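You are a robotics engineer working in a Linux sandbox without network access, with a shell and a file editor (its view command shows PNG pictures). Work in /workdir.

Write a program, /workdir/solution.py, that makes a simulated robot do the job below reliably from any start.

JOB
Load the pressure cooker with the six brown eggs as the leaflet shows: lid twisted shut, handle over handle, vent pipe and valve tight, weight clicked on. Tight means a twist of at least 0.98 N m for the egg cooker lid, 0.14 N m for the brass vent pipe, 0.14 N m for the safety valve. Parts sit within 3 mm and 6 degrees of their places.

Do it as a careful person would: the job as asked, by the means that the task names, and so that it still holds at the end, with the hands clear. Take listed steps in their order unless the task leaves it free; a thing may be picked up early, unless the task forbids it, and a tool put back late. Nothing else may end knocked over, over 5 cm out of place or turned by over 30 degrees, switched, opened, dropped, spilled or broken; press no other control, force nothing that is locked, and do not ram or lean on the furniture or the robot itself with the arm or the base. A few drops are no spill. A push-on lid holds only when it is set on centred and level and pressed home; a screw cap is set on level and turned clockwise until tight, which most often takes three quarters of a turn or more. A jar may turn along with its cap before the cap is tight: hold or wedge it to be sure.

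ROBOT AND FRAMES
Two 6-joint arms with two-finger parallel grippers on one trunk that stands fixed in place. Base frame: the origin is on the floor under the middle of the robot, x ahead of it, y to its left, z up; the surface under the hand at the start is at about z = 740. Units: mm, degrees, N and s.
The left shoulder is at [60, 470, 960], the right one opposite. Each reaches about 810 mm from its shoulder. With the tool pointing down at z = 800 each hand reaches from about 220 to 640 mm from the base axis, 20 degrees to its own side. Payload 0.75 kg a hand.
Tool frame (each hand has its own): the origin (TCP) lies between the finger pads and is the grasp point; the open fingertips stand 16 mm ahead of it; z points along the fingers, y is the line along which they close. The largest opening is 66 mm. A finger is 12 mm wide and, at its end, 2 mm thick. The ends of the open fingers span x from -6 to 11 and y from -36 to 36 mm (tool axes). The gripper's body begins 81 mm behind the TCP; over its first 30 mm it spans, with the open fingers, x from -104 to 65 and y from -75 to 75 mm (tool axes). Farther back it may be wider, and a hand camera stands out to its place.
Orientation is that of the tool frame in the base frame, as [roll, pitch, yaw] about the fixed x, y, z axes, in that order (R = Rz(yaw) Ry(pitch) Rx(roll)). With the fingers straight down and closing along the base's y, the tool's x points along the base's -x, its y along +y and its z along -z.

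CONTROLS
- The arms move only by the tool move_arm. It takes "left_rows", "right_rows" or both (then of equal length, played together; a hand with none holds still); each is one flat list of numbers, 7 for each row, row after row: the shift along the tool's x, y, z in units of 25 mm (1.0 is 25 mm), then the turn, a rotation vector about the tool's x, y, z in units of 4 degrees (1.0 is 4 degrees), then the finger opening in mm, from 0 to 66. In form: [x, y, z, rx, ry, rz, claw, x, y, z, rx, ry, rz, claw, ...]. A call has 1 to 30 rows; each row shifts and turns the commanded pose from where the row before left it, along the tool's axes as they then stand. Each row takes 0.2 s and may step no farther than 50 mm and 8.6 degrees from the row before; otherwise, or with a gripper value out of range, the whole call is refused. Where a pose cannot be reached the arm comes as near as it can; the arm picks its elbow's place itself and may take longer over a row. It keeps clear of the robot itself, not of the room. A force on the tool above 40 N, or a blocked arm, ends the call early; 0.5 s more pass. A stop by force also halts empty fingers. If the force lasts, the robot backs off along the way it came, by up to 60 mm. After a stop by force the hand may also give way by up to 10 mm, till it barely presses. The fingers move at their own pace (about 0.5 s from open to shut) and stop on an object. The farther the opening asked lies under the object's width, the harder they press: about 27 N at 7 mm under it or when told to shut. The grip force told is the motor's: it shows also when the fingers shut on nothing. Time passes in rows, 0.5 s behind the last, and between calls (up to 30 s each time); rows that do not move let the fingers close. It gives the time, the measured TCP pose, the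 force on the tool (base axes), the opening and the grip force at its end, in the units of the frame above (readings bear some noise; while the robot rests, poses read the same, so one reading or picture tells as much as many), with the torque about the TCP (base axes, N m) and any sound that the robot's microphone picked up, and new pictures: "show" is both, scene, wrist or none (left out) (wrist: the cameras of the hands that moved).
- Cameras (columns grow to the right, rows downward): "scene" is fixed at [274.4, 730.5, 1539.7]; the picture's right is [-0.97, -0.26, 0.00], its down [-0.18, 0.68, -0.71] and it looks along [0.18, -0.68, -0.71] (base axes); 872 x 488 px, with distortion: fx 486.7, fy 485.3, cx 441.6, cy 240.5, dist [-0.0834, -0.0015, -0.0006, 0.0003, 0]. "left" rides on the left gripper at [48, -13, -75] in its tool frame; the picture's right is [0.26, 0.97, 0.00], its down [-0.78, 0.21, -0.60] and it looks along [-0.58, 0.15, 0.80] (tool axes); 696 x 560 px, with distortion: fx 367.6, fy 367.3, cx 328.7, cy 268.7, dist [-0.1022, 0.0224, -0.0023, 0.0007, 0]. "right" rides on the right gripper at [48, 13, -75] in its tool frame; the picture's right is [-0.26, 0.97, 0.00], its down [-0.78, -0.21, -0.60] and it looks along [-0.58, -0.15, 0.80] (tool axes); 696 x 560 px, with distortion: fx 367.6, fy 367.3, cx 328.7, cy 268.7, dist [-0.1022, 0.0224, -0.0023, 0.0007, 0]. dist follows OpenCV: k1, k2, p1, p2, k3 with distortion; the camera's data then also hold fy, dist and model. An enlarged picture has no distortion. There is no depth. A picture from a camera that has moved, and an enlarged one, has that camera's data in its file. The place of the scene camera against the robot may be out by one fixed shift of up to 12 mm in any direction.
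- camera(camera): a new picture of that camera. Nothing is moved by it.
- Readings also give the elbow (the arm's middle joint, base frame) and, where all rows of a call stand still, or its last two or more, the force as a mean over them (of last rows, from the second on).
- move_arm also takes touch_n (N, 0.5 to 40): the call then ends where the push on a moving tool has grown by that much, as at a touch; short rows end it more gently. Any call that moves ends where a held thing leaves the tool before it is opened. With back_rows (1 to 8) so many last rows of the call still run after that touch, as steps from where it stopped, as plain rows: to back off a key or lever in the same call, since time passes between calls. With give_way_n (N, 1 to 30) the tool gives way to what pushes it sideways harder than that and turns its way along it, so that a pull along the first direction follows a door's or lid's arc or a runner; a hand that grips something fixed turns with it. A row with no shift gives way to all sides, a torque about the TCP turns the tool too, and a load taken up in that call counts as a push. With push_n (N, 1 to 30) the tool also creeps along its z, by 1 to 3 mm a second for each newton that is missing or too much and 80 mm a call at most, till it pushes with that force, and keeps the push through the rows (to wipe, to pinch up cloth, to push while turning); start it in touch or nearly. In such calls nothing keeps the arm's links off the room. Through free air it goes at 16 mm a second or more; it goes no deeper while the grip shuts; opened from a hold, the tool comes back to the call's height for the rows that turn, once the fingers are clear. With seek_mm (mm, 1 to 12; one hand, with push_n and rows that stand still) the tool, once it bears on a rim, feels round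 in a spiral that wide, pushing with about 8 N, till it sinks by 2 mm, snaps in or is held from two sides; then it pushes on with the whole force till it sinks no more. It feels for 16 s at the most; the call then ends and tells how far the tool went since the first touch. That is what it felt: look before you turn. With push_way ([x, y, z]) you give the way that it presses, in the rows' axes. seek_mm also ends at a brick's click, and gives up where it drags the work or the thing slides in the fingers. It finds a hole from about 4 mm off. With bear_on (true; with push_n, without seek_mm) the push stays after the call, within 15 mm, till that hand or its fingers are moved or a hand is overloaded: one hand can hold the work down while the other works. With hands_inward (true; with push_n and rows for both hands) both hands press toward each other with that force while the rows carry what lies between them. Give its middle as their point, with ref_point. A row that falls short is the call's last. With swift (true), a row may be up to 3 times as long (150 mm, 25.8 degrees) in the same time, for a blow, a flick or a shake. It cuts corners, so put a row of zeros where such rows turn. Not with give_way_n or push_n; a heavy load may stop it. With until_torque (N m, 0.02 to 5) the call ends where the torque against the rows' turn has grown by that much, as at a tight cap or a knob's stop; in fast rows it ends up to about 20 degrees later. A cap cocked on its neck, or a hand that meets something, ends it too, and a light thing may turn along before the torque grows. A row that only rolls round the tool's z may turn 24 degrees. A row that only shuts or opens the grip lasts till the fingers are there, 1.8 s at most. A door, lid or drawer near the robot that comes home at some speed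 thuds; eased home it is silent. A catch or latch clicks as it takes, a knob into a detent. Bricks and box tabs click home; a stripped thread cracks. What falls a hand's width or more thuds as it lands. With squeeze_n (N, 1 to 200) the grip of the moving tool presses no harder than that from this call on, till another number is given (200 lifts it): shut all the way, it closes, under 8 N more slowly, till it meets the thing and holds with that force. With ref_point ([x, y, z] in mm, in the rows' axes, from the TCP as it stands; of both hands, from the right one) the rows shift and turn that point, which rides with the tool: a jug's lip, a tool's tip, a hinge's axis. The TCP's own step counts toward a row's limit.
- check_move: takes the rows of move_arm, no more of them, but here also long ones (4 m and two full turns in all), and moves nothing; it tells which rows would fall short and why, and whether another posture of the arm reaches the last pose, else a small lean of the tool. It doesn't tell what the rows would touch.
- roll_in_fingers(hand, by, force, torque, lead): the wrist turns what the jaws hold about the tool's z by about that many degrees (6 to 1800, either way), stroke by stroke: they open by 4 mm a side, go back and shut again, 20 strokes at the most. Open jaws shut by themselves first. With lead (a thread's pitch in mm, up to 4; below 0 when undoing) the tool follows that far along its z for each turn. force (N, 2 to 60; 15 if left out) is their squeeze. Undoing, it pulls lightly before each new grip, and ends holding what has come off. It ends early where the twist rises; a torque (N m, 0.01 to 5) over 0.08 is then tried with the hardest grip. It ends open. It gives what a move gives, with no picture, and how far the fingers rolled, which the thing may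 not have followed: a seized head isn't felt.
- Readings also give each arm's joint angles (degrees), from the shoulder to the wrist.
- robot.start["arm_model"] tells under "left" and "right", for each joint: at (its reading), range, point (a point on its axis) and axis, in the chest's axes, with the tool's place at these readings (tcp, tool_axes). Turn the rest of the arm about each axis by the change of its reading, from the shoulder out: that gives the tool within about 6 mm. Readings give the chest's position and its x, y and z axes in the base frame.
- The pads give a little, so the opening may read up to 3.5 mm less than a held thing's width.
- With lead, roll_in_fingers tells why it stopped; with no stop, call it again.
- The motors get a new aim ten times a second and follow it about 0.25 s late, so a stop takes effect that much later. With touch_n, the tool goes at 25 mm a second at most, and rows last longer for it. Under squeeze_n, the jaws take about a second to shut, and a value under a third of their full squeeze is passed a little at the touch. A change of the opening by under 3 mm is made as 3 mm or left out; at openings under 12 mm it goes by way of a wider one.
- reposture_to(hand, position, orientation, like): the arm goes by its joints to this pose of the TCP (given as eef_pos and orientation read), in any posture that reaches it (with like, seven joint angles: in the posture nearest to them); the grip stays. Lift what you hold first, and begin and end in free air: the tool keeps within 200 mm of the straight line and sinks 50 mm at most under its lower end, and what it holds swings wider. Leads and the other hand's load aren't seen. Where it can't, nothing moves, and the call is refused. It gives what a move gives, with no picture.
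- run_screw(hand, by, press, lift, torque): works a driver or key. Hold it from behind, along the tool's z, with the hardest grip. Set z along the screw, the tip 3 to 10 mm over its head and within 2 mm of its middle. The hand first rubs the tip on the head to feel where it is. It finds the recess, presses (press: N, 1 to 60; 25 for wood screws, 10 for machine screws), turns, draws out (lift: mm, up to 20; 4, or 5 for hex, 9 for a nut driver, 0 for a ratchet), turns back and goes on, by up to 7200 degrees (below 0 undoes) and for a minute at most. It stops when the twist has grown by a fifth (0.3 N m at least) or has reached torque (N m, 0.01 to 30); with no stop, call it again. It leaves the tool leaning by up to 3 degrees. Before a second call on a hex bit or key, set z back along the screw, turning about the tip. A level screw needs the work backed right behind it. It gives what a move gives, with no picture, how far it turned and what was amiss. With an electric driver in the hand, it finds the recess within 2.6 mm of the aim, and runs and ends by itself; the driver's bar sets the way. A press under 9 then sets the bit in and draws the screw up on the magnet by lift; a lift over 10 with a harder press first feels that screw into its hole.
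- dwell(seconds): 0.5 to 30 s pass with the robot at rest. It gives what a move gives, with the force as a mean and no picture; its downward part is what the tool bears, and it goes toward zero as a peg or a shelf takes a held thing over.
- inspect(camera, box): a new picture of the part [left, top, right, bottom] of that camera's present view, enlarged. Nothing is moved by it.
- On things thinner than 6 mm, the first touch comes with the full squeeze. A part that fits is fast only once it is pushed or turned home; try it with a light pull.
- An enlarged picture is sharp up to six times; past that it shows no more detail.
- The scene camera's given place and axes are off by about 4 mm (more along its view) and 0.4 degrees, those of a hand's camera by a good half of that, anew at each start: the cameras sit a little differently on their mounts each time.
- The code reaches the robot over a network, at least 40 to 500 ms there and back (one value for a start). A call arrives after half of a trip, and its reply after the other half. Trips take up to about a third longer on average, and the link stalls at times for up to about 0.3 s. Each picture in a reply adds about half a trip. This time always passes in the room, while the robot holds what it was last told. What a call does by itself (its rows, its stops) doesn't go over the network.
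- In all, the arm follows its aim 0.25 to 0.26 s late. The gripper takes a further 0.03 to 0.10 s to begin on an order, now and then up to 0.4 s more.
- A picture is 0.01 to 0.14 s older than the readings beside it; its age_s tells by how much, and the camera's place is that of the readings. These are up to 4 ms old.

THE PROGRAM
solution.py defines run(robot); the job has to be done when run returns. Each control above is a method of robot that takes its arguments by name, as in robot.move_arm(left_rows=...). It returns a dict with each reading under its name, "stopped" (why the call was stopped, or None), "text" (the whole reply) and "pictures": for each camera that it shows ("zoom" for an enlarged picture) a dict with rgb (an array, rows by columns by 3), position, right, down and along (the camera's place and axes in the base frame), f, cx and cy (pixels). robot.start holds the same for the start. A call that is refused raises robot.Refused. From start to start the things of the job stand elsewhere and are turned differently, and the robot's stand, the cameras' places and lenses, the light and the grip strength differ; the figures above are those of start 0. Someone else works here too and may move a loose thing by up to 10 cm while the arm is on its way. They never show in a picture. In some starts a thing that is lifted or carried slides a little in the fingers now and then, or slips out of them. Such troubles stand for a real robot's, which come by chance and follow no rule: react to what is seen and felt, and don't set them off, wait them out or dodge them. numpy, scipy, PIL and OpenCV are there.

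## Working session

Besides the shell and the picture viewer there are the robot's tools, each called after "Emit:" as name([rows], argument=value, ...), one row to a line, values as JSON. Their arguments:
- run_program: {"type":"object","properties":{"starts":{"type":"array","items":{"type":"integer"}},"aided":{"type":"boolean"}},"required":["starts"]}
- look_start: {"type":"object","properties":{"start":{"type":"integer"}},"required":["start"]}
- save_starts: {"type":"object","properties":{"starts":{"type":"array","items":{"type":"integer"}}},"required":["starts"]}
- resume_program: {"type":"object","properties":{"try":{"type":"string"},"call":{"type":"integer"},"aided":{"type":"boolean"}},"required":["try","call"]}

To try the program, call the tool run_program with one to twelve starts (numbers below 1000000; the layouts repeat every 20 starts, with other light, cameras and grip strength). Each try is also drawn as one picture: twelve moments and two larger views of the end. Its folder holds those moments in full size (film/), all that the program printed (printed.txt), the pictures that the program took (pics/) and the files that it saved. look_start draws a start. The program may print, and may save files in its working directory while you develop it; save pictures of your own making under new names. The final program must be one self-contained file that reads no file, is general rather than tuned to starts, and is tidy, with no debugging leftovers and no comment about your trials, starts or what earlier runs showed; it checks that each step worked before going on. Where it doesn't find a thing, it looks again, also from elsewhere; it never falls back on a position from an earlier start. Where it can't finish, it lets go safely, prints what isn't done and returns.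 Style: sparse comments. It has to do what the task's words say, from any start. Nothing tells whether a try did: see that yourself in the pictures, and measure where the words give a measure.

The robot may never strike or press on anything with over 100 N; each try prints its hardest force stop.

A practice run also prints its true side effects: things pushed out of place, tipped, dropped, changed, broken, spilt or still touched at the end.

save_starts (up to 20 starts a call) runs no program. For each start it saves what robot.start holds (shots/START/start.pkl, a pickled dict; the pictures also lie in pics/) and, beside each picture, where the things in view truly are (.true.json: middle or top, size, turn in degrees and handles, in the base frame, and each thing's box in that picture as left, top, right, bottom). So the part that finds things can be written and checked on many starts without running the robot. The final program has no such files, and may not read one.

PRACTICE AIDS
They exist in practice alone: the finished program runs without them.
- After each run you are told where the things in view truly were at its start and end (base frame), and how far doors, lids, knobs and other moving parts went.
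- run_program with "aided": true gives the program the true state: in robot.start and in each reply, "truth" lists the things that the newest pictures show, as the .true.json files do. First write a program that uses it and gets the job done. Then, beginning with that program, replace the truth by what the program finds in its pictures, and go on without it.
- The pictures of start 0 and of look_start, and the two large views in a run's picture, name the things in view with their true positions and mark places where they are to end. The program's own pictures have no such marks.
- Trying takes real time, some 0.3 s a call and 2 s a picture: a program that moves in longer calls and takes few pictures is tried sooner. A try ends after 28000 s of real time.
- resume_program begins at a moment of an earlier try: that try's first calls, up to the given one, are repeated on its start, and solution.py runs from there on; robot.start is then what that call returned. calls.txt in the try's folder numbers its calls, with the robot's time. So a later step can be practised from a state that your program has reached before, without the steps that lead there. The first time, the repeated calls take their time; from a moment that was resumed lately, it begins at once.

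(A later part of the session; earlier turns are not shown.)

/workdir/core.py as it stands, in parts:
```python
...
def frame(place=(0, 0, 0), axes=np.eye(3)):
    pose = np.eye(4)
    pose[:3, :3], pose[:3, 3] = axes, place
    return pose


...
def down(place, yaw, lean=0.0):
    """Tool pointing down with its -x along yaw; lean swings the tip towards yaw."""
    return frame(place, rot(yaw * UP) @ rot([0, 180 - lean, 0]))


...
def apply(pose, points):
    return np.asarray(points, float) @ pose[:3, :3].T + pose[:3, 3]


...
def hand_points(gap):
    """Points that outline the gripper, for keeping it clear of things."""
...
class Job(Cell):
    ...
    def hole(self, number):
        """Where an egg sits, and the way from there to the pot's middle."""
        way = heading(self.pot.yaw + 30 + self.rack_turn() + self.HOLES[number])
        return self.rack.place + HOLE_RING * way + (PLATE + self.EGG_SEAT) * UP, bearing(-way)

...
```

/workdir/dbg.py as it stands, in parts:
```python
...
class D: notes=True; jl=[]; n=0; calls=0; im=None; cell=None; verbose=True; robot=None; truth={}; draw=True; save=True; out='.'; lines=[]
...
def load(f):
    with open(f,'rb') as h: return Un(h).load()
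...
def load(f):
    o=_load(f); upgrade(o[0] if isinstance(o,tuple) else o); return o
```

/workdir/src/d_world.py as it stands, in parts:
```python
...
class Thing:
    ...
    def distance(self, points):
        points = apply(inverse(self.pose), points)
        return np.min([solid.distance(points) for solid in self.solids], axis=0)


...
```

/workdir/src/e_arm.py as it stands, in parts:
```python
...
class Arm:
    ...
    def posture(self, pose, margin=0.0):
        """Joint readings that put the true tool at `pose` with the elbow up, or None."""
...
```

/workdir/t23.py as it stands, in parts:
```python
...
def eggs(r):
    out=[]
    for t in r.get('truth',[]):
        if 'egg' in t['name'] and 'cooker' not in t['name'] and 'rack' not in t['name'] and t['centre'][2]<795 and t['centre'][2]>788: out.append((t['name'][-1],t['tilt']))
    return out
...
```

```bash
cd /workdir; for s in 49 50 51 52 53 54; do echo == $s; grep -h -E "NOTE (gripped|lifted|over room|set down|left)" runs/043_start$s/log.txt | grep egg | sed -n '21,25p' | cut -c1-200; done
```

```text
== 49
   NOTE gripped: egg est [ 366.7 -332.4  785.1] yaw 0.7 tilt 0.0 [-0. -0.] | true [ 371. -335.  785.] yaw 0 tilt 0 z [757.0, 813.0] 
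   NOTE lifted: egg est [ 366.6 -332.5  830.4] yaw 0.8 tilt 0.3 [-0.2 -0.2] | true [ 371. -335.  831.] yaw 0 tilt 2 z [802.0, 860.0] 
   NOTE over room 0.6 [ 0.7 -0.1  7.9]: egg est [455.8 -55.2 846.5] yaw 0.3 tilt 1.1 [-0.  -1.1] | true [461. -58. 846.] yaw 0 tilt 2 z [818.0, 875.0] 
   NOTE set down [ 0.4 -0.5  0.6]: egg est [457.5 -55.3 791.3] yaw 0.7 tilt 1.1 [-0.2 -1.1] | true [463. -58. 793.] yaw 0 tilt 2 z [764.0, 822.0] 
   NOTE left True [-0.7 -0.1 -1. ]: egg est [456.9 -54.5 789.7] yaw 0.6 tilt 2.3 [-0.4  2.2] | true [463. -56. 791.] yaw 0 tilt 5 z [761.0, 822.0] 
== 50
   NOTE gripped: egg est [ 375.6 -334.   785.1] yaw 358.1 tilt 0.1 [-0.1  0. ] | true [ 371. -335.  785.] yaw 0 tilt 1 z [757.0, 813.0] 
   NOTE lifted: egg est [ 376.3 -334.8  830.1] yaw 357.5 tilt 0.3 [-0.1  0.3] | true [ 372. -336.  831.] yaw 0 tilt 1 z [803.0, 859.0] 
   NOTE over room 0.6 [ 3.  -0.1  7.6]: egg est [460.7 -63.3 844.3] yaw 360.0 tilt 1.5 [-0.9 -1.3] | true [457. -65. 845.] yaw 0 tilt 1 z [816.0, 873.0] 
   NOTE set down [0.2 0.6 0.8]: egg est [461.2 -60.3 791.7] yaw 0.4 tilt 1.9 [-1.4 -1.4] | true [458. -62. 793.] yaw 0 tilt 1 z [764.0, 821.0] 
   NOTE left True [-0.8 -0.3  0.1]: egg est [460.4 -61.1 790.8] yaw 0.3 tilt 2.5 [-2.2 -1.1] | true [457. -63. 791.] yaw 0 tilt 5 z [761.0, 822.0] 
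== 51
   NOTE gripped: egg est [ 359.6 -339.9  784.9] yaw 1.2 tilt 0.0 [ 0. -0.] | true [ 371. -335.  785.] yaw 0 tilt 0 z [757.0, 813.0] 
   NOTE lifted: egg est [ 360.3 -338.4  830.1] yaw 0.7 tilt 0.6 [ 0.3 -0.5] | true [ 372. -334.  830.] yaw 0 tilt 1 z [802.0, 859.0] 
   NOTE over room 1.2 [ 0.7 -0.1  8.2]: egg est [461.1 -61.6 845.8] yaw 3.8 tilt 1.2 [ 0.2 -1.2] | true [469. -55. 846.] yaw 0 tilt 1 z [817.0, 874.0] 
   NOTE set down [-0.5 -0.2 -0.2]: egg est [460.6 -62.9 791.1] yaw 3.6 tilt 1.0 [ 0.3 -0.9] | true [469. -56. 791.] yaw 0 tilt 1 z [763.0, 820.0] 
   NOTE left True [-0.3 -0.5 -1.1]: egg est [461.8 -62.3 790.3] yaw 3.2 tilt 0.8 [-0.6 -0.6] | true [470. -55. 791.] yaw 0 tilt 1 z [763.0, 820.0] 
== 52
   NOTE gripped: egg est [ 370.9 -333.2  785.1] yaw 1.6 tilt 0.0 [-0.  0.] | true [ 371. -335.  785.] yaw 0 tilt 0 z [757.0, 813.0] 
   NOTE lifted: egg est [ 372.3 -333.   829.3] yaw 1.4 tilt 0.2 [ 0.  -0.2] | true [ 372. -335.  830.] yaw 0 tilt 1 z [801.0, 858.0] 
   NOTE over room 1.6 [ 1.5 -0.2 10.5]: egg est [452.  -56.2 845.3] yaw 0.6 tilt 0.2 [ 0.  -0.2] | true [453. -59. 844.] yaw 0 tilt 1 z [815.0, 872.0] 
   NOTE set down [ 0.1 -0.2 -0.2]: egg est [452.9 -55.3 790.8] yaw 0.4 tilt 0.2 [ 0.1 -0.2] | true [454. -57. 791.] yaw 0 tilt 1 z [763.0, 819.0] 
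   NOTE left True [-0.1 -0.4 -1.4]: egg est [452.6 -55.5 789.5] yaw 0.3 tilt 0.5 [ 0.5 -0. ] | true [453. -57. 791.] yaw 0 tilt 1 z [763.0, 819.0] 
== 53
   NOTE gripped: egg est [ 368.7 -332.5  785.1] yaw 0.9 tilt 0.1 [-0.1  0. ] | true [ 371. -335.  785.] yaw 0 tilt 0 z [757.0, 813.0] 
   NOTE lifted: egg est [ 369.9 -332.5  830.6] yaw 0.5 tilt 1.3 [-0.5 -1.1] | true [ 372. -335.  831.] yaw 0 tilt 1 z [803.0, 860.0] 
   NOTE over room -0.1 [ 0.1 -0.2  9.3]: egg est [458.5 -52.9 846.5] yaw 0.4 tilt 1.2 [ 0.1 -1.2] | true [464. -56. 847.] yaw 0 tilt 0 z [819.0, 875.0] 
   NOTE set down [1.6 0.9 1. ]: egg est [460.4 -51.  792. ] yaw 0.2 tilt 1.6 [-0.2 -1.6] | true [466. -54. 793.] yaw 0 tilt 1 z [765.0, 822.0] 
   NOTE left True [ 0.   0.2 -0.4]: egg est [459.7 -50.5 790.6] yaw 0.2 tilt 2.0 [0.3 2. ] | true [466. -53. 791.] yaw 0 tilt 2 z [762.0, 820.0] 
== 54
   NOTE gripped: egg est [ 367.7 -335.7  785. ] yaw 1.2 tilt 0.1 [-0.1  0. ] | true [ 371. -335.  785.] yaw 0 tilt 1 z [757.0, 813.0] 
   NOTE lifted: egg est [ 369.1 -336.1  830.5] yaw 0.3 tilt 0.7 [-0.6 -0.3] | true [ 373. -335.  831.] yaw 0 tilt 1 z [803.0, 860.0] 
   NOTE over room 1.0 [ 2.6 -0.2  8.7]: egg est [463.6 -53.3 844. ] yaw 360.0 tilt 1.9 [-0.7 -1.8] | true [466. -52. 844.] yaw 0 tilt 1 z [816.0, 873.0] 
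   NOTE set down [-0.3  1.   0.5]: egg est [463.  -53.3 791.5] yaw 359.8 tilt 2.2 [-1.1 -1.9] | true [466. -52. 793.] yaw 0 tilt 1 z [764.0, 822.0] 
   NOTE left True [-0.4 -0.4 -0.8]: egg est [462.8 -54.5 790. ] yaw 359.6 tilt 0.6 [-0.5  0.3] | true [465. -53. 791.] yaw 0 tilt 3 z [762.0, 820.0] 
```

```bash
cd /workdir; cat src/b_shapes.py; cat t17.py | head -30
```

```text
# ---------------------------------------------------------------- shapes

class Solid:
    """Convex piece of a part; `centred` pieces look the same at every yaw."""

    def __init__(self, points, centred=False, drawn=True):
        self.points, self.centred, self.drawn = points, centred, drawn
        hull = ConvexHull(points)
        self.faces = hull.equations
        self.planes = self.faces[np.unique(self.faces.round(3), axis=0, return_index=True)[1]]
        face, corner = np.nonzero(hull.neighbors > np.arange(len(self.faces))[:, None])
        self.sides = face, hull.neighbors[face, corner]
        self.ends = [points[hull.simplices[face, (corner + k) % 3]] for k in (1, 2)]
        self.sharp = (self.faces[face, :3] * self.faces[self.sides[1], :3]).sum(1) < 0.55
        self.middle = (points.min(0) + points.max(0)) / 2
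        self.radius = norm(points - self.middle, axis=1).max()

    def edges(self, eye):
        front = self.faces[:, :3] @ eye + self.faces[:, 3] > 0
        one, other = front[self.sides[0]], front[self.sides[1]]
        shown = ((one != other) | (self.sharp & one)) & self.drawn
        return self.ends[0][shown], self.ends[1][shown]

    def hides(self, eye, points):
        rays = points - eye
        near = norm(np.cross(rays, self.middle - eye), axis=1) < self.radius * norm(rays, axis=1)
        rate = rays[near] @ self.planes[:, :3].T + 1e-12
        cross = -(self.planes[:, :3] @ eye + self.planes[:, 3] + 0.25) / rate
        near[near] = (np.where(rate < 0, cross, 0).max(1, initial=0)
                      < np.where(rate > 0, cross, 1).min(1, initial=1))
        return near

    def distance(self, points):
        apart = norm(points - self.middle, axis=1) - self.radius
        near = apart < 30
        apart[near] = (points[near] @ self.planes[:, :3].T + self.planes[:, 3]).max(1, initial=-np.inf)
        return apart


class Vessel(Solid):
    """A piece of the pot, whose inside shows through the mouth."""

    def hides(self, eye, points):
        mouth = points + (eye - points) * ((POT_TOP + 0.1 - points[:, 2]) / (eye[2] - points[:, 2]))[:, None]
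        inside = np.maximum(norm(mouth[:, :2], axis=1), norm(points[:, :2], axis=1)) < POT_MOUTH + 0.1
        return super().hides(eye, points) & ~(inside & (eye[2] > POT_TOP))

    def distance(self, points):
        return np.maximum(super().distance(points), POT_MOUTH - norm(points[:, :2], axis=1))


class Wire:
    """An edge that hides nothing, such as the lip of a hole."""

    def __init__(self, points, centred=False, closed=True):
        self.centred = centred
        self.ends = (points, np.roll(points, -1, 0)) if closed else (points[:-1], points[1:])

    def edges(self, eye):
        return self.ends


def lathe(profile, sides=40, at=(0, 0, 0)):
    ring = np.array([heading(a) for a in np.arange(sides) * 360 / sides])
    return np.vstack([r * ring + z * UP + at for r, z in profile])


def bar(x0, x1, half_width, z0, z1, fillet=3.5):
    middle = np.array([x0 + x1, 0, z0 + z1]) / 2
    half = np.array([(x1 - x0) / 2, half_width, (z1 - z0) / 2]) - fillet
    octant = np.array([heading(a) * np.cos(b) + UP * np.sin(b)
                       for a in (0, 30, 60, 90) for b in np.radians([0, 30, 60])] + [UP])
    return np.vstack([middle + np.array([x, y, z]) * (half + fillet * octant)
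                      for x in (1, -1) for y in (1, -1) for z in (1, -1)])


POT_TOP, POT_MOUTH = 100.0, 93.0
FLOOR, PLATE, HOLE_RING, KNOB_TOP = 4.0, 18.0, 58.0, 90.0
LID_SEAT, BOSS_TOP, STUD, PIPE_TOP, STAND_TOP = 90.0, 37.7, 8.0, 34.0, 12.0
CENTRE_BOSS, VALVE_BOSS = np.array([[0, 0, BOSS_TOP], [-58.5, 0, BOSS_TOP]])
EGG_RISE = np.linspace(-1.45, 1.45, 21)

# Origins lie on each part's axis: at the foot, but at the egg's middle and under
# the collars of pipe and valve. Handles point along x.
POT = [Vessel(lathe([(101.7, POT_TOP), (101.7, 97)], 96), True),
       Wire(lathe([(POT_MOUTH, POT_TOP + 0.3)], 96), True),
       Vessel(lathe([(94.4, 98), (94.4, 5), (93, 1.5), (90, 0)], 96), True),
       Solid(bar(95, 224, 14, 66.8, 82.8)), Solid(bar(-127.2, -93, 29.1, 68.7, 82.8))]
RACK = [Solid(lathe([(88, PLATE), (88, PLATE - 2)], 96), True),
        Solid(lathe([(8.7, KNOB_TOP), (10.2, 89.3), (10.8, 87.7), (10.8, 73)]), True),
        Solid(lathe([(4, PLATE), (4, 73)], 12), True, drawn=False),
        Solid(lathe([(82, 0), (82, 1)], 24), True, drawn=False),
        *[Wire(lathe([(16.7, PLATE + 0.1)], at=HOLE_RING * heading(a))) for a in range(0, 360, 60)]]
LID = [Solid(lathe([(107.2, 0), (107.2, 12.7), (90, 21), (60, 27.5), (30, 30)], 96), True),
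       Solid(lathe([(11, 28), (11, BOSS_TOP)]), True), Wire(lathe([(5.1, BOSS_TOP + 0.1)]), True),
       Solid(lathe([(12, -13.5), (12, 0)], at=VALVE_BOSS)), Wire(lathe([(5.9, 0.1)], at=VALVE_BOSS)),
       Solid(bar(49, 137, 13.4, 29.5, 52.8)), Solid(bar(108, 225, 14.2, 14, 36))]
EGG = [Solid(lathe(zip(21.5 * np.cos(EGG_RISE) * (1 - 0.08 * np.sin(EGG_RISE)), 28 * np.sin(EGG_RISE)), 32), True)]
PIPE = [Solid(lathe([(11.65, 0), (11.65, 12)]), True), Solid(lathe([(4, -STUD), (4, 0)], 24), True),
        Solid(lathe([(4.15, 12), (4.15, 29.5), (2.9, PIPE_TOP)], 24), True)]
VALVE = [Solid(lathe([(13.6, 0), (13.6, 14)], 6)), Solid(lathe([(5, -STUD), (5, 0)], 24), True),
         Solid(lathe([(4.1, 14), (4.1, 16)], 24), True)]
WEIGHT = [Solid(lathe([(14, 0), (14, 23)]), True), Solid(lathe([(14, 23), (14, 27.8), (9, 36)]), True),
          Wire(lathe([(4.7, -0.1)]), True)]
STAND = [Solid(lathe([(13.5, -STAND_TOP), (13.5, 0)]), True), Wire(lathe([(5.5, 0.1)]), True)]
WAYS_UP = [rot(yaw * UP) @ rot([0, angle, 0]) for angle in range(0, 181, 15)
           for yaw in np.linspace(0, 360, max(1, round(26 * np.sin(np.radians(angle)))), False)]

# One finger, with y counted outwards from the opening: its outline as the hand's
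# camera sees it, and the pieces that block the view.
FINGER_EDGES = np.array([[(13.3, 13.1, -8.9), (8.2, 2.5, 16.2)], [(6.9, 0.2, 17.5), (-0.8, 0, 17.1)],
                         [(-2.6, 0.25, 14.6), (-19.2, 4.75, -32.5)]])
FINGER_BULK = [np.array([(7.9, 0, 17.6), (7.9, 1.9, 17.6), (-1.7, 0, 17.1), (-32, 8, -68), (-30, 80, -68),
                         (19, 6, -45), (14.5, 16, -15)]),
               np.array([(x, y, z) for x, z in ((14, -22), (18, -28), (19, -40), (-20, -55), (0, -22))
                         for y in (7, 42)], float)]


def on_finger(points, side, gap):
    return (points + [0, gap / 2, 0]) * [1, side, 1]


def hand_points(gap):
    """Points that outline the gripper, for keeping it clear of things."""
    finger = np.array([(x, y, 17.6 - back) for back in range(0, 96, 6)
                       for x in np.linspace(max(-1.7 - 0.35 * back, -27), min(7.9 + 0.24 * back, 24), 3)
                       for y in (0.1 * back, min(2 + 0.42 * back, 7 + 0.3 * back, 30))])
    rail = [(x, y, z) for x in (-25, 25) for y in range(-75, 76, 25) for z in (-81, -111)]
    cameras = [(x, y, z) for x in (-104, -78, -52, 45, 65) for y in (-28, 0, 28) for z in (-78, -111)]
    wrist = lathe([(45, z) for z in range(-130, -251, -30)], 8)
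    return np.vstack([on_finger(finger, 1, gap), on_finger(finger, -1, gap), rail, cameras, wrist])


def outline(shape, eye, spacing):
    """The edges seen from `eye`: points, tangents, which of them are centred, and the angle between them."""
    ends = [piece.edges(eye) for piece in shape]
    owner = np.concatenate([np.full(len(a), k) for k, (a, _) in enumerate(ends)])
    start, end = (np.vstack(e) for e in zip(*ends))
    along, rays = end - start, (start + end) / 2 - eye
    lengths = norm(np.cross(along, rays), axis=1) / (rays ** 2).sum(1) + 1e-12
    total = np.r_[0, np.cumsum(lengths)]
    spacing = min(spacing, total[-1] / 90)
    marks = np.arange(0, total[-1], spacing)
    edge = np.minimum(np.searchsorted(total, marks, 'right') - 1, len(lengths) - 1)
    points = start[edge] + along[edge] * ((marks - total[edge]) / lengths[edge])[:, None]
    shown = np.ones(len(points), bool)
    for k, piece in enumerate(shape):
        if isinstance(piece, Solid):
            shown &= ~piece.hides(eye, points) | (owner[edge] == k)
    edge = edge[shown]
    centred = np.array([piece.centred for piece in shape])[owner[edge]]
    return points[shown], along[edge] / norm(along[edge], axis=1)[:, None], centred, spacing


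"""constrained vs free fit shares over saved looks"""
import glob,sys
from dbg import *
D.draw=False; D.verbose=False
rng=np.random.default_rng(0)
def prep(f):
    c,side,r=load(f); arm=getattr(c,side); D.cell=c
    if 'zoom' in r['pictures']: return None
    return c,arm,arm.masked(Picture(r['pictures'][side]))
def free(w,arm,t,pic):
    cover=w.cover.copy(); state=w.state.copy()
    w.loosen(t.slot,[6,6,6,2,2,3])
    best=w.best_fit(arm,t,pic)
    for k in range(8):
        base=nudged(t.base,best.state[t.slot]) if best.count else t.local
        g=nudged(base,rng.normal(size=6)*[2,2,3,1,1,1]); g=t.holder.pose@g if t.holder else g
        f=w.fit(arm,t,pic,g)
        if f.share>best.share: best=f
    w.cover=cover
    return best
if __name__=='__main__':
  out=[]
  for f in [f for a in sys.argv[2:] for f in sorted(glob.glob(f'runs/{a}/look*.pkl'))]:
    p=prep(f)
    if not p: continue
    c,arm,pic=p; w=c.world
    for t in sorted(w.present(),key=lambda t:(not t.carried,-t.radius)):
        if not t.watched: continue
        pose=inverse(arm.camera)@t.pose
        if not(pose[2,3]>0 and norm(pose[:3,3])<350+3*t.radius): continue
```

```bash
cd /workdir; cat src/a_base.py src/d_world.py
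```

```text
"""Load the pressure cooker: rack, six eggs, lid, vent pipe, safety valve, weight.

The hand cameras fit edge models of the parts. One Kalman filter holds the parts'
poses together with the arms' joint offsets and camera mounts. Units: mm, degrees.
"""
from collections import namedtuple
from contextlib import suppress
from functools import partial
from itertools import product

import cv2
import numpy as np
from scipy.spatial import ConvexHull
from scipy.spatial.transform import Rotation

UP = np.array([0.0, 0.0, 1.0])
BOARD = 752.0
STEEP = 36.0
RED, YELLOW, BLACK = (1, -1, 0), (0, 1, -1), (-1, 0, 0.5)


class Trouble(Exception):
    """A step could not be finished."""


class Mishap(Trouble):
    """Something went wrong that another attempt may put right."""


# ---------------------------------------------------------------- geometry

def rot(vector):
    return cv2.Rodrigues(np.radians(np.asarray(vector, float)))[0]


def frame(place=(0, 0, 0), axes=np.eye(3)):
    pose = np.eye(4)
    pose[:3, :3], pose[:3, 3] = axes, place
    return pose


def flat(place, yaw=0.0):
    return frame(place, rot(yaw * UP))


def down(place, yaw, lean=0.0):
    """Tool pointing down with its -x along yaw; lean swings the tip towards yaw."""
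    return frame(place, rot(yaw * UP) @ rot([0, 180 - lean, 0]))


def moved(pose, shift):
    return frame(pose[:3, 3] + shift, pose[:3, :3])


def nudged(pose, twist):
    return frame(pose[:3, 3] + twist[:3], rot(twist[3:]) @ pose[:3, :3])


def turned(pose, centre, vector):
    return frame(centre, rot(vector)) @ moved(pose, -np.asarray(centre))


def between(start, end):
    turn = Rotation.from_matrix(end[:3, :3] @ start[:3, :3].T).as_rotvec(degrees=True)
    return np.r_[end[:3, 3] - start[:3, 3], turn]


def apply(pose, points):
    return np.asarray(points, float) @ pose[:3, :3].T + pose[:3, 3]


def lever(offset):
    """Refers a twist to a point that lies `offset` farther on."""
    matrix = np.eye(6)
    matrix[:3, 3:] = np.radians(np.cross(np.eye(3), offset)).T
    return matrix


def both(axes):
    return np.kron(np.eye(2), axes)


def heading(angle):
    return np.array([np.cos(np.radians(angle)), np.sin(np.radians(angle)), 0.0])


def bearing(vector):
    return np.degrees(np.arctan2(vector[1], vector[0]))


def wrap(angle, period=360):
    return (angle + period / 2) % period - period / 2


def tilt(pose):
    return np.degrees(np.arccos(min(1.0, abs(pose[2, 2]))))


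def slant(pose):
    """Like tilt, but 180 for what is upside down."""
    return tilt(pose) if pose[2, 2] > 0 else 180 - tilt(pose)


def standoff(pose, back):
    """Where the tool stops on its way to `pose`: over it, or behind it if it leans far."""
    return moved(pose, back * (-pose[:3, 2] if tilt(pose) > STEEP else UP))


def grid(half, step):
    line = np.arange(-(half // step), half // step + 1) * step
    return np.stack([*np.meshgrid(line, line), np.zeros((len(line),) * 2)], -1).reshape(-1, 3)


def span(vector):
    return float(np.hypot(vector[0], vector[1]))


def within_table(place):
    return 260 < place[0] < 740 and abs(place[1]) < 560


inverse = np.linalg.inv
norm = np.linalg.norm




# ---------------------------------------------------------------- the estimate

class Fit(namedtuple('Fit', 'share surprise count whole state cover')):
    """Share of the visible edge points that match, share of the thing in view, and the estimate it gives."""

    def merit(self):
        return self.share - self.surprise / 150


class Thing:
    """A part with its estimated pose: in the base frame, or relative to the hand or part that holds it."""

    def __init__(self, world, name, shape, rest=0.0, period=0, tint=None, width=0.0, squeeze=200, heft=0.3):
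        self.world, self.name, self.shape, self.rest = world, name, shape, rest
        self.period, self.tint, self.width, self.squeeze, self.heft = period, tint, width, squeeze, heft
        self.home, self.stand = None, None
        self.slot = world.add(np.ones(6))
        self.base, self.holder, self.shown, self.watched = None, None, True, True
        self.solids = [piece for piece in shape if isinstance(piece, Solid)]
        self.radius = self.solids[0].radius if self.solids else 60.0
        world.things.append(self)

    def put(self, pose, shift, turn, rise=0.4, lean=0.2, holder=None):
        self.base, self.holder = inverse(holder.pose) @ pose if holder else pose, holder
        self.world.reset(self.slot, [shift, shift, rise, lean, lean, turn])

    def disturb(self, scale=1.0):
        """Allows for the thing, and what it rests on, having moved a little."""
        if self.carried:
            self.world.loosen(self.slot, scale * np.array([3, 1, 5, 3, 6, 3]))
        elif self.holder:
            self.world.loosen(self.slot, scale * np.array([1, 1, 1, 0.5, 0.5, 4]))
            self.holder.disturb(scale)
        else:
            self.world.loosen(self.slot, scale * np.array([4, 4, 0, 0, 0, 3]))

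    @property
    def carried(self):
        return isinstance(self.holder, Arm)

    @property
    def fallen(self):
        return bool(self.tint) and not self.holder and slant(self.pose) > (10 if self.footed else 30)

    @property
    def footed(self):
        return self.shape is not EGG

    @property
    def burden(self):
        return self.heft + sum(other.heft for other in self.world.things if other.holder is self)

    @property
    def waist(self):
        return self.solids[0].middle + 1.5 * UP

    @property
    def local(self):
        return nudged(self.base, self.world.state[self.slot])

    @property
    def pose(self):
        return self.holder.pose @ self.local if self.holder else self.local

    @property
    def place(self):
        return self.pose[:3, 3]

    @property
    def yaw(self):
        return bearing(self.pose[:3, 0])

    def linked(self):
        """The pose, and how it depends on the filter's state."""
        link = np.zeros((6, len(self.world.state)))
        link[:, self.slot] = np.eye(6)
        if not self.holder:
            return self.local, link
        hand, hand_link = self.holder.linked()
        pose = hand @ self.local
        return pose, both(hand[:3, :3]) @ link + lever(pose[:3, 3] - hand[:3, 3]) @ hand_link

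    def heights(self):
        heights = apply(self.pose, np.vstack([solid.points for solid in self.solids]))[:, 2]
        return heights.min(), heights.max()

    def distance(self, points):
        points = apply(inverse(self.pose), points)
        return np.min([solid.distance(points) for solid in self.solids], axis=0)


class World:
    """Kalman filter over the arms' errors and the things' poses, fed by edge fits."""

    SPACING = 7

    def __init__(self):
        self.state, self.cover, self.things, self.arms = np.zeros(0), np.zeros((0, 0)), [], []
        self.scatter, self.dice = self.add(np.ones(6)), np.random.default_rng(0)

    def add(self, deviations):
        slot = slice(len(self.state), len(self.state) + 6)
        self.state, self.cover = np.pad(self.state, (0, 6)), np.pad(self.cover, (0, 6))
        self.reset(slot, deviations)
        return slot

    def reset(self, slot, deviations, keep=0.0):
        self.state[slot] *= keep
        self.cover[slot] *= keep
        self.cover[:, slot] *= keep
        self.loosen(slot, np.sqrt(1 - keep ** 2) * np.array(deviations, float))

    def loosen(self, slot, deviations):
        self.cover[slot, slot] += np.diag(np.array(deviations, float) ** 2)

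    def pin(self, thing, place):
        """Takes it as measured that the thing sits level at `place` on its holder."""
        rows = slice(thing.slot.start, thing.slot.stop - 1)
        gain = self.cover[:, rows] @ inverse(self.cover[rows, rows] + np.diag([0.5, 0.5, 0.3, 0.1, 0.1]) ** 2)
        self.state = self.state + gain @ between(thing.local, flat(place, bearing(thing.local[:3, 0])))[:5]
        self.cover = self.cover - gain @ self.cover[rows]

    def present(self):
        return [thing for thing in self.things if thing.base is not None and thing.shown]

    def relative(self, arm, thing):
        """Pose of the thing in the camera, and how its twist depends on the state."""
        (hand, hand_link), (pose, link), seat = arm.linked(), thing.linked(), arm.camera_seat()
        link = both(hand[:3, :3].T) @ (link - lever(pose[:3, 3] - hand[:3, 3]) @ hand_link)
        in_hand = inverse(hand) @ pose
        link[:, arm.seat] = -lever(in_hand[:3, 3] - seat[:3, 3])
        link = both(seat[:3, :3].T) @ link
        link[:, self.scatter] = np.eye(6)
        return nudged(inverse(seat) @ in_hand, self.state[self.scatter]), link

    def edges(self, arm, thing, picture):
        """The thing's edge points in its own axes: tangents, which of them show, which tell its yaw, weight."""
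        eye, pose = arm.camera[:3, 3], thing.pose
        points, tangents, centred, spacing = outline(thing.shape, apply(inverse(pose), eye), self.SPACING / picture.focal)
        shown = np.ones(len(points), bool)
        for other in self.present():
            if other is not thing:
                back = inverse(other.pose)
                there, eye_there = apply(back @ pose, points), apply(back, eye)
                for solid in other.solids:
                    shown &= ~solid.hides(eye_there, there)
        return points, tangents, shown, ~centred, spacing * picture.focal / self.SPACING

    def fit(self, arm, thing, picture, start=0.0):
        """Fits the thing's edges, beginning the twist `start` away from the estimate, which stays as it is."""
        self.reset(self.scatter, np.zeros(6))
        ray = self.relative(arm, thing)[0][:3, 3]
        self.loosen(self.scatter, [0.15 + norm(ray) / 1500] * 3 + [0.25] * 3)
        self.cover[:3, :3] += np.outer(ray, ray) * (0.002 + 0.3 * norm(ray) / picture.focal / thing.radius) ** 2
        prior, result = self.state.copy(), Fit(0.0, 0.0, 0, 0.0, None, None)
        self.state[self.scatter] = start
        for step, reach in enumerate((6, 4, 3, 2, 2)):
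            pose, link = self.relative(arm, thing)
            if step % 2 == 0:
                points, tangents, free, telling, weight = self.edges(arm, thing, picture)
            seen = apply(pose, points)
            shown = free & picture.shows(seen)
            if shown.sum() < 20:
                break
            seen = seen[shown]
            normals = picture.normals(seen, tangents[shown] @ pose[:3, :3].T)
            offsets = picture.offsets(seen, normals, reach)
            weights = weight * np.nan_to_num(1 / (1 + (offsets / (0.4 + reach / 4)) ** 2) ** 2)
            slope = np.c_[normals, -(normals * seen[:, :2]).sum(1) / seen[:, 2]] * picture.focal / seen[:, 2:]
            slope = np.c_[slope, np.radians(np.cross(seen - pose[:3, 3], slope))]
            information = slope.T * weights @ slope
            pull = slope.T @ (weights * np.nan_to_num(offsets)) + information @ link @ (self.state - prior)
            spread = link @ self.cover @ link.T
            blend = inverse(np.eye(6) + information @ spread)
            gain = self.cover @ link.T @ blend
            self.state = prior + gain @ pull
        else:
            match = (np.abs(offsets) < 1.3) & (picture.closeness(seen, normals, 2.5) > 0)
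            self.last = seen, match  # dev
            share, whole = match.sum() / (len(match) + 6), shown.mean()
            if thing.period:
                whole = min(whole, shown[telling].mean())
                share = min(share, (match[telling[shown]].sum() + 8) / (telling[shown].sum() + 8) + 0.1)
            result = Fit(share, blend @ pull @ spread @ blend @ pull, len(match), whole, self.state,
                         self.cover - gain @ information @ link @ self.cover)
        self.state = prior
        return result

    def rate(self, view, thing, picture, pose, shifts, turns=(0,), any_yaw=False):
        """How well the outline lies on the picture's edges, for each turn and shift from `pose`."""
        points, tangents, keep, _ = outline(thing.shape, inverse(view @ pose)[:3, 3], 10 / picture.focal)
        if any_yaw and thing.radius > 50:
            keep |= keep.sum() < 25
            points, tangents = points[keep][::1 + keep.sum() // 120], tangents[keep][::1 + keep.sum() // 120]
        rates = []
        for angle in turns:
            seen_pose = view @ pose @ flat([0, 0, 0], angle)
            seen = apply(seen_pose, points)
            near = picture.closeness(seen + (shifts @ view[:3, :3].T)[:, None],
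                                     picture.normals(seen, tangents @ seen_pose[:3, :3].T), 4.5)
            rates.append(self.score(near))
        return np.array(rates)

    @staticmethod
    def score(near):
        return np.nansum(near, 1) / (0.8 * np.isfinite(near).sum(1) + 0.2 * near.shape[1] + 3)

    def guesses(self, arm, thing, picture, around, reach, turn, count):
        """Poses near `around` where the thing's outline lies best on the picture's edges."""
        view = inverse(arm.camera)
        rate = partial(self.rate, view, thing, picture)
        found, tile = [], min(reach, 45)
        for block in grid(reach + tile - 1, 2 * tile):
            pose = moved(around, block)
            seen = apply(view, pose[:3, 3])
            if reach > tile and not (within_table(pose[:3, 3]) and span(seen) < 1.4 * seen[2] and norm(seen) < 650):
                continue
            shifts = grid(tile, min(tile, 2.5 * norm(seen) / picture.focal))
            rates = rate(pose, shifts, any_yaw=turn > 4)[0]
            for _ in range(min(count, 6)):
                best = shifts[rates.argmax()]
                found.append((rates.max(), moved(pose, best)))
                rates[norm(shifts - best, axis=1) < 8] = 0
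        found = sorted(found, key=lambda item: -item[0])[:2 * count]
        if thing.period and turn > 1:
            turn, fine = min(turn, thing.period / 2), np.arange(-10, 10.1, 1.25)
            fine, shifts = fine[np.abs(fine) <= turn], grid(2, 2)
            for k, (_, pose) in enumerate(found):
                options = []
                for angle in np.arange(-((turn + 9) // 20), (turn + 9) // 20 + 1) * 20:
                    rates = rate(pose @ flat([0, 0, 0], angle), shifts, fine)
                    i, j = np.unravel_index(rates.argmax(), rates.shape)
                    options.append((rates.max(), moved(pose, shifts[j]) @ flat([0, 0, 0], angle + fine[i])))
                found[k] = max(options, key=lambda item: item[0])
        return [pose for merit, pose in sorted(found, key=lambda item: -item[0])[:count] if merit > 0.15]

    def accept(self, fit, trust=1.0):
        """Takes a fit in; `trust` is the chance that it is right."""
        change = fit.state - self.state
        cover = trust * fit.cover + (1 - trust) * (self.cover + trust * np.outer(change, change))
        self.state, self.cover = self.state + trust * change, (cover + cover.T) / 2

    def likely(self, arm, thing, picture):
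        """Twists within the present doubt that lay the thing's outline well on the picture's edges."""
        self.reset(self.scatter, [0.4] * 3 + [0.3] * 3)
        pose, link = self.relative(arm, thing)
        points, tangents, free, _, _ = self.edges(arm, thing, picture)
        points, tangents = ((part[free] @ pose[:3, :3].T)[::1 + free.sum() // 150] for part in (points, tangents))
        normals = picture.normals(points + pose[:3, 3], tangents)
        root = np.linalg.cholesky(link @ self.cover @ link.T)
        draws = np.zeros((1, 6))
        for spread, reach, keep in ((1.3, 7, 16), (0.45, 4.5, 8), (0.2, 3, 6), (0.08, 2, 4)):
            draws = draws[:, None] + spread * self.dice.normal(size=(len(draws), 1200 // len(draws), 6))
            twists = draws.reshape(-1, 6) @ root.T
            turns = Rotation.from_rotvec(twists[:, 3:], degrees=True).as_matrix()
            near = picture.closeness(points @ turns.swapaxes(1, 2) + (pose[:3, 3] + twists[:, :3])[:, None], normals, reach)
            rates = self.score(near).reshape(draws.shape[:2]) - (draws ** 2).sum(2) / 300
            if len(draws) > 1:
                best = np.arange(len(draws)), rates.argmax(1)
                draws, rates = draws[best], rates[best]
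            draws = draws.reshape(-1, 6)[np.argsort(-rates.ravel())[:keep]]
        return draws @ root.T

    def best_fit(self, arm, thing, picture):
        """The best fit within the estimate's present doubt."""
        fit = self.fit(arm, thing, picture)
        if fit.share > 0.85:
            return fit
        return max([fit] + [self.fit(arm, thing, picture, start) for start in self.likely(arm, thing, picture)],
                   key=Fit.merit)

    def track(self, arm, thing, picture, least=0.5):
        """Refines a thing that is about where it should be. Returns whether it was seen, None if hidden."""
        pose = inverse(arm.camera) @ thing.pose
        if not (pose[2, 3] > 0 and norm(pose[:3, 3]) < 350 + 3 * thing.radius):
            return None
        points, _, free, _, _ = self.edges(arm, thing, picture)
        if (free & picture.shows(apply(pose, points))).sum() < 24:
            return None
        fit = self.best_fit(arm, thing, picture)
        if fit.merit() < 0.72 and thing.shown and (thing.holder is arm or not thing.carried):
            cover = self.cover.copy()
            thing.disturb()
            wider = self.best_fit(arm, thing, picture)
            if wider.share > 0.72 and wider.surprise > 20:
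                self.loosen(arm.offset, np.full(6, 0.7))
                wider = self.best_fit(arm, thing, picture)
            self.cover = cover
            if wider.count >= 40 and wider.merit() > max(0.62, fit.merit() + 0.16):
                fit = wider
        seen = fit.share >= least and fit.surprise < 30
        self.report('track', arm, thing, picture, fit, seen)  # dev
        if seen:
            self.accept(fit, min(1, (fit.share - 0.38) / 0.27))
        return seen

    def search(self, arm, things, picture, around, reach, least=0.6):
        """Looks for things of one kind that stand on the board near `around`. Returns those found."""
        things, found = list(things), []
        around = flat([*around[:2], BOARD + things[0].rest])
        for pose in self.guesses(arm, things[0], picture, around, reach, 180, 2 + 3 * len(things)):
            thing = things[len(found)]
            if any(span(other.place - pose[:3, 3]) < 0.75 * (other.radius + thing.radius)
                   for other in self.present() if other not in [*things[len(found):], thing.stand] and not other.holder):
                continue
            before = thing.base, thing.holder, self.state.copy(), self.cover.copy()
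            thing.put(pose, 50, 20)
            fit = self.fit(arm, thing, picture)
            seen = fit.share >= least and fit.surprise < 30 and fit.whole > 0.5
            self.report('search', arm, thing, picture, fit, seen)  # dev
            if seen:
                self.accept(fit)
                found.append(thing)
                if len(found) == len(things):
                    break
            else:
                thing.base, thing.holder, self.state, self.cover = before
        return found

    def tumbled(self, arm, thing, picture, spot, least):
        """Looks for a small thing that lies any way up with its middle near `spot`."""
        view, before = inverse(arm.camera), (thing.base, thing.holder, self.state.copy(), self.cover.copy())
        shifts, rated, fitted = grid(thing.radius, 3 * norm(apply(view, spot)) / picture.focal), [], []
        for axes in [axes for axes in WAYS_UP if thing.footed or axes[2, 2] > -0.4]:
            for turn in range(0, thing.period or 1, 20):
                pose = frame(spot, axes) @ flat(-thing.solids[0].middle, turn)
                rates = self.rate(view, thing, picture, pose, shifts)[0]
                rated.append((rates.max(), moved(pose, shifts[rates.argmax()])))
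        for _, pose in sorted(rated, key=lambda item: -item[0])[:12]:
            for _ in range(2):
                thing.put(pose, 20, 15, 7, 15)
                fit = self.fit(arm, thing, picture)
                pose = nudged(pose, fit.state[thing.slot]) if fit.count else pose
            fitted.append((fit.merit() * min(1, fit.whole / 0.7), pose))
        merit, pose = max(fitted, key=lambda item: item[0])
        self.fitted = fitted  # dev
        if slant(pose) < 10 and thing.footed:
            thing.put(flat(pose[:3, 3], bearing(pose[:3, 0])), 20, 15, 7, 1.5)
        else:
            thing.put(pose, 20, 15, 7, 15)
        fit = self.fit(arm, thing, picture)
        seen = merit > least and fit.share > 0.5 and all(
            norm(other.place - thing.place) > 30 for other in self.present()
            if other is not thing and other.shape is thing.shape)
        self.report('tumbled', arm, thing, picture, fit, seen)  # dev
        if seen:
            self.accept(fit)
        else:
            thing.base, thing.holder, self.state, self.cover = before
        return seen
```

```bash
cd /workdir; cat > t31.py <<'E'
from dbg import *
c,side,r=load('runs/043_start49/look070.pkl'); D.cell=c
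arm=c.right; egg=c.eggs[4]; place,inward=c.hole(4)
for lean in (0,-6,-9,-12,-15,-18,-22):
  for back in (7,10,13):
    pose=down(place+[0,0,-1.5],inward,lean)@frame([-1,0,-back])
    out=[]
    for gap in (42,50):
        pts=apply(pose,hand_points(gap))
        dp=c.pot.distance(pts); k=dp.argmin()
        out.append(f'gap{gap} pot {dp.min():.1f} {hand_points(gap)[k]} eggs {min(e.distance(pts).min() for e in c.eggs if e is not egg):.1f} rack {c.rack.distance(pts).min():.1f}')
    print(lean,back,' | '.join(out),[arm.posture(down(c.hole(k)[0],c.hole(k)[1],lean)@frame([-1,0,-back]),4) is not None for k in range(6)].count(True))
E
python3 t31.py
```

```text
0 7 gap42 pot -1.0 [ 24.   49.6 -54.4] eggs 5.1 rack 5.1 | gap50 pot -1.0 [ 24.   53.6 -54.4] eggs 2.9 rack 5.1 6
0 10 gap42 pot -0.3 [ 23.7  47.8 -48.4] eggs 6.6 rack 8.1 | gap50 pot -0.4 [ 22.3  50.  -42.4] eggs 4.3 rack 8.1 6
0 13 gap42 pot -1.0 [ 23.7  47.8 -48.4] eggs 8.0 rack 11.1 | gap50 pot -1.0 [ 23.7  51.8 -48.4] eggs 5.6 rack 11.1 6
-6 7 gap42 pot 2.7 [ 24.  -49.6 -54.4] eggs 3.1 rack 4.9 | gap50 pot 1.1 [ 24.   53.6 -54.4] eggs 0.8 rack 4.9 6
-6 10 gap42 pot 3.6 [ 23.7 -47.8 -48.4] eggs 4.4 rack 7.8 | gap50 pot 1.4 [ 23.7 -51.8 -48.4] eggs 2.1 rack 7.8 6
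-6 13 gap42 pot 3.9 [ 23.7 -47.8 -48.4] eggs 5.9 rack 10.8 | gap50 pot 1.6 [ 23.7 -51.8 -48.4] eggs 3.7 rack 10.8 6
-9 7 gap42 pot 5.4 [ 24.  -49.6 -54.4] eggs 2.0 rack 4.8 | gap50 pot 3.1 [ 24.  -53.6 -54.4] eggs -0.3 rack 4.8 6
-9 10 gap42 pot 5.8 [ 24.  -49.6 -54.4] eggs 3.4 rack 7.8 | gap50 pot 4.0 [ 23.7 -51.8 -48.4] eggs 1.0 rack 7.7 6
-9 13 gap42 pot 6.7 [ 23.7 -47.8 -48.4] eggs 4.7 rack 10.7 | gap50 pot 4.3 [ 23.7 -51.8 -48.4] eggs 2.5 rack 10.7 6
-12 7 gap42 pot 8.2 [ 24.  -49.6 -54.4] eggs 0.8 rack 4.8 | gap50 pot 5.7 [ 24.  -53.6 -54.4] eggs -1.5 rack 4.7 6
-12 10 gap42 pot 8.7 [ 24.  -49.6 -54.4] eggs 2.4 rack 7.7 | gap50 pot 6.2 [ 24.  -53.6 -54.4] eggs -0.1 rack 7.7 6
-12 13 gap42 pot 9.2 [ 24.  -49.6 -54.4] eggs 3.7 rack 10.6 | gap50 pot 7.0 [ 23.7 -51.8 -48.4] eggs 1.2 rack 10.6 6
-15 7 gap42 pot 10.9 [ 24.  -49.6 -54.4] eggs -0.4 rack 4.8 | gap50 pot 8.4 [ 24.  -53.6 -54.4] eggs -2.9 rack 4.7 6
-15 10 gap42 pot 11.5 [ 24.  -49.6 -54.4] eggs 1.1 rack 7.7 | gap50 pot 9.0 [ 24.  -53.6 -54.4] eggs -1.2 rack 7.6 6
-15 13 gap42 pot 12.1 [ 24.  -49.6 -54.4] eggs 2.6 rack 10.5 | gap50 pot 9.6 [ 24.  -53.6 -54.4] eggs -0.0 rack 10.5 6
-18 7 gap42 pot 13.4 [ 23.7 -47.8 -48.4] eggs -1.5 rack 4.8 | gap50 pot 10.9 [ 23.7 -51.8 -48.4] eggs -4.1 rack 4.8 6
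-18 10 gap42 pot 14.2 [ 23.7 -47.8 -48.4] eggs 0.0 rack 7.6 | gap50 pot 11.6 [ 23.7 -51.8 -48.4] eggs -2.5 rack 7.6 6
-18 13 gap42 pot 14.9 [ 23.7 -47.8 -48.4] eggs 1.5 rack 10.5 | gap50 pot 12.4 [ 23.7 -51.8 -48.4] eggs -1.2 rack 10.5 6
-22 7 gap42 pot 7.7 [-104.   28. -111.] eggs -2.8 rack 4.9 | gap50 pot 7.7 [-104.   28. -111.] eggs -5.7 rack 4.8 6
-22 10 gap42 pot 10.4 [-104.   28. -111.] eggs -1.5 rack 7.6 | gap50 pot 10.4 [-104.   28. -111.] eggs -4.3 rack 7.6 6
-22 13 gap42 pot 13.2 [-104.   28. -111.] eggs 0.1 rack 10.4 | gap50 pot 13.2 [-104.   28. -111.] eggs -2.7 rack 10.4 6
```

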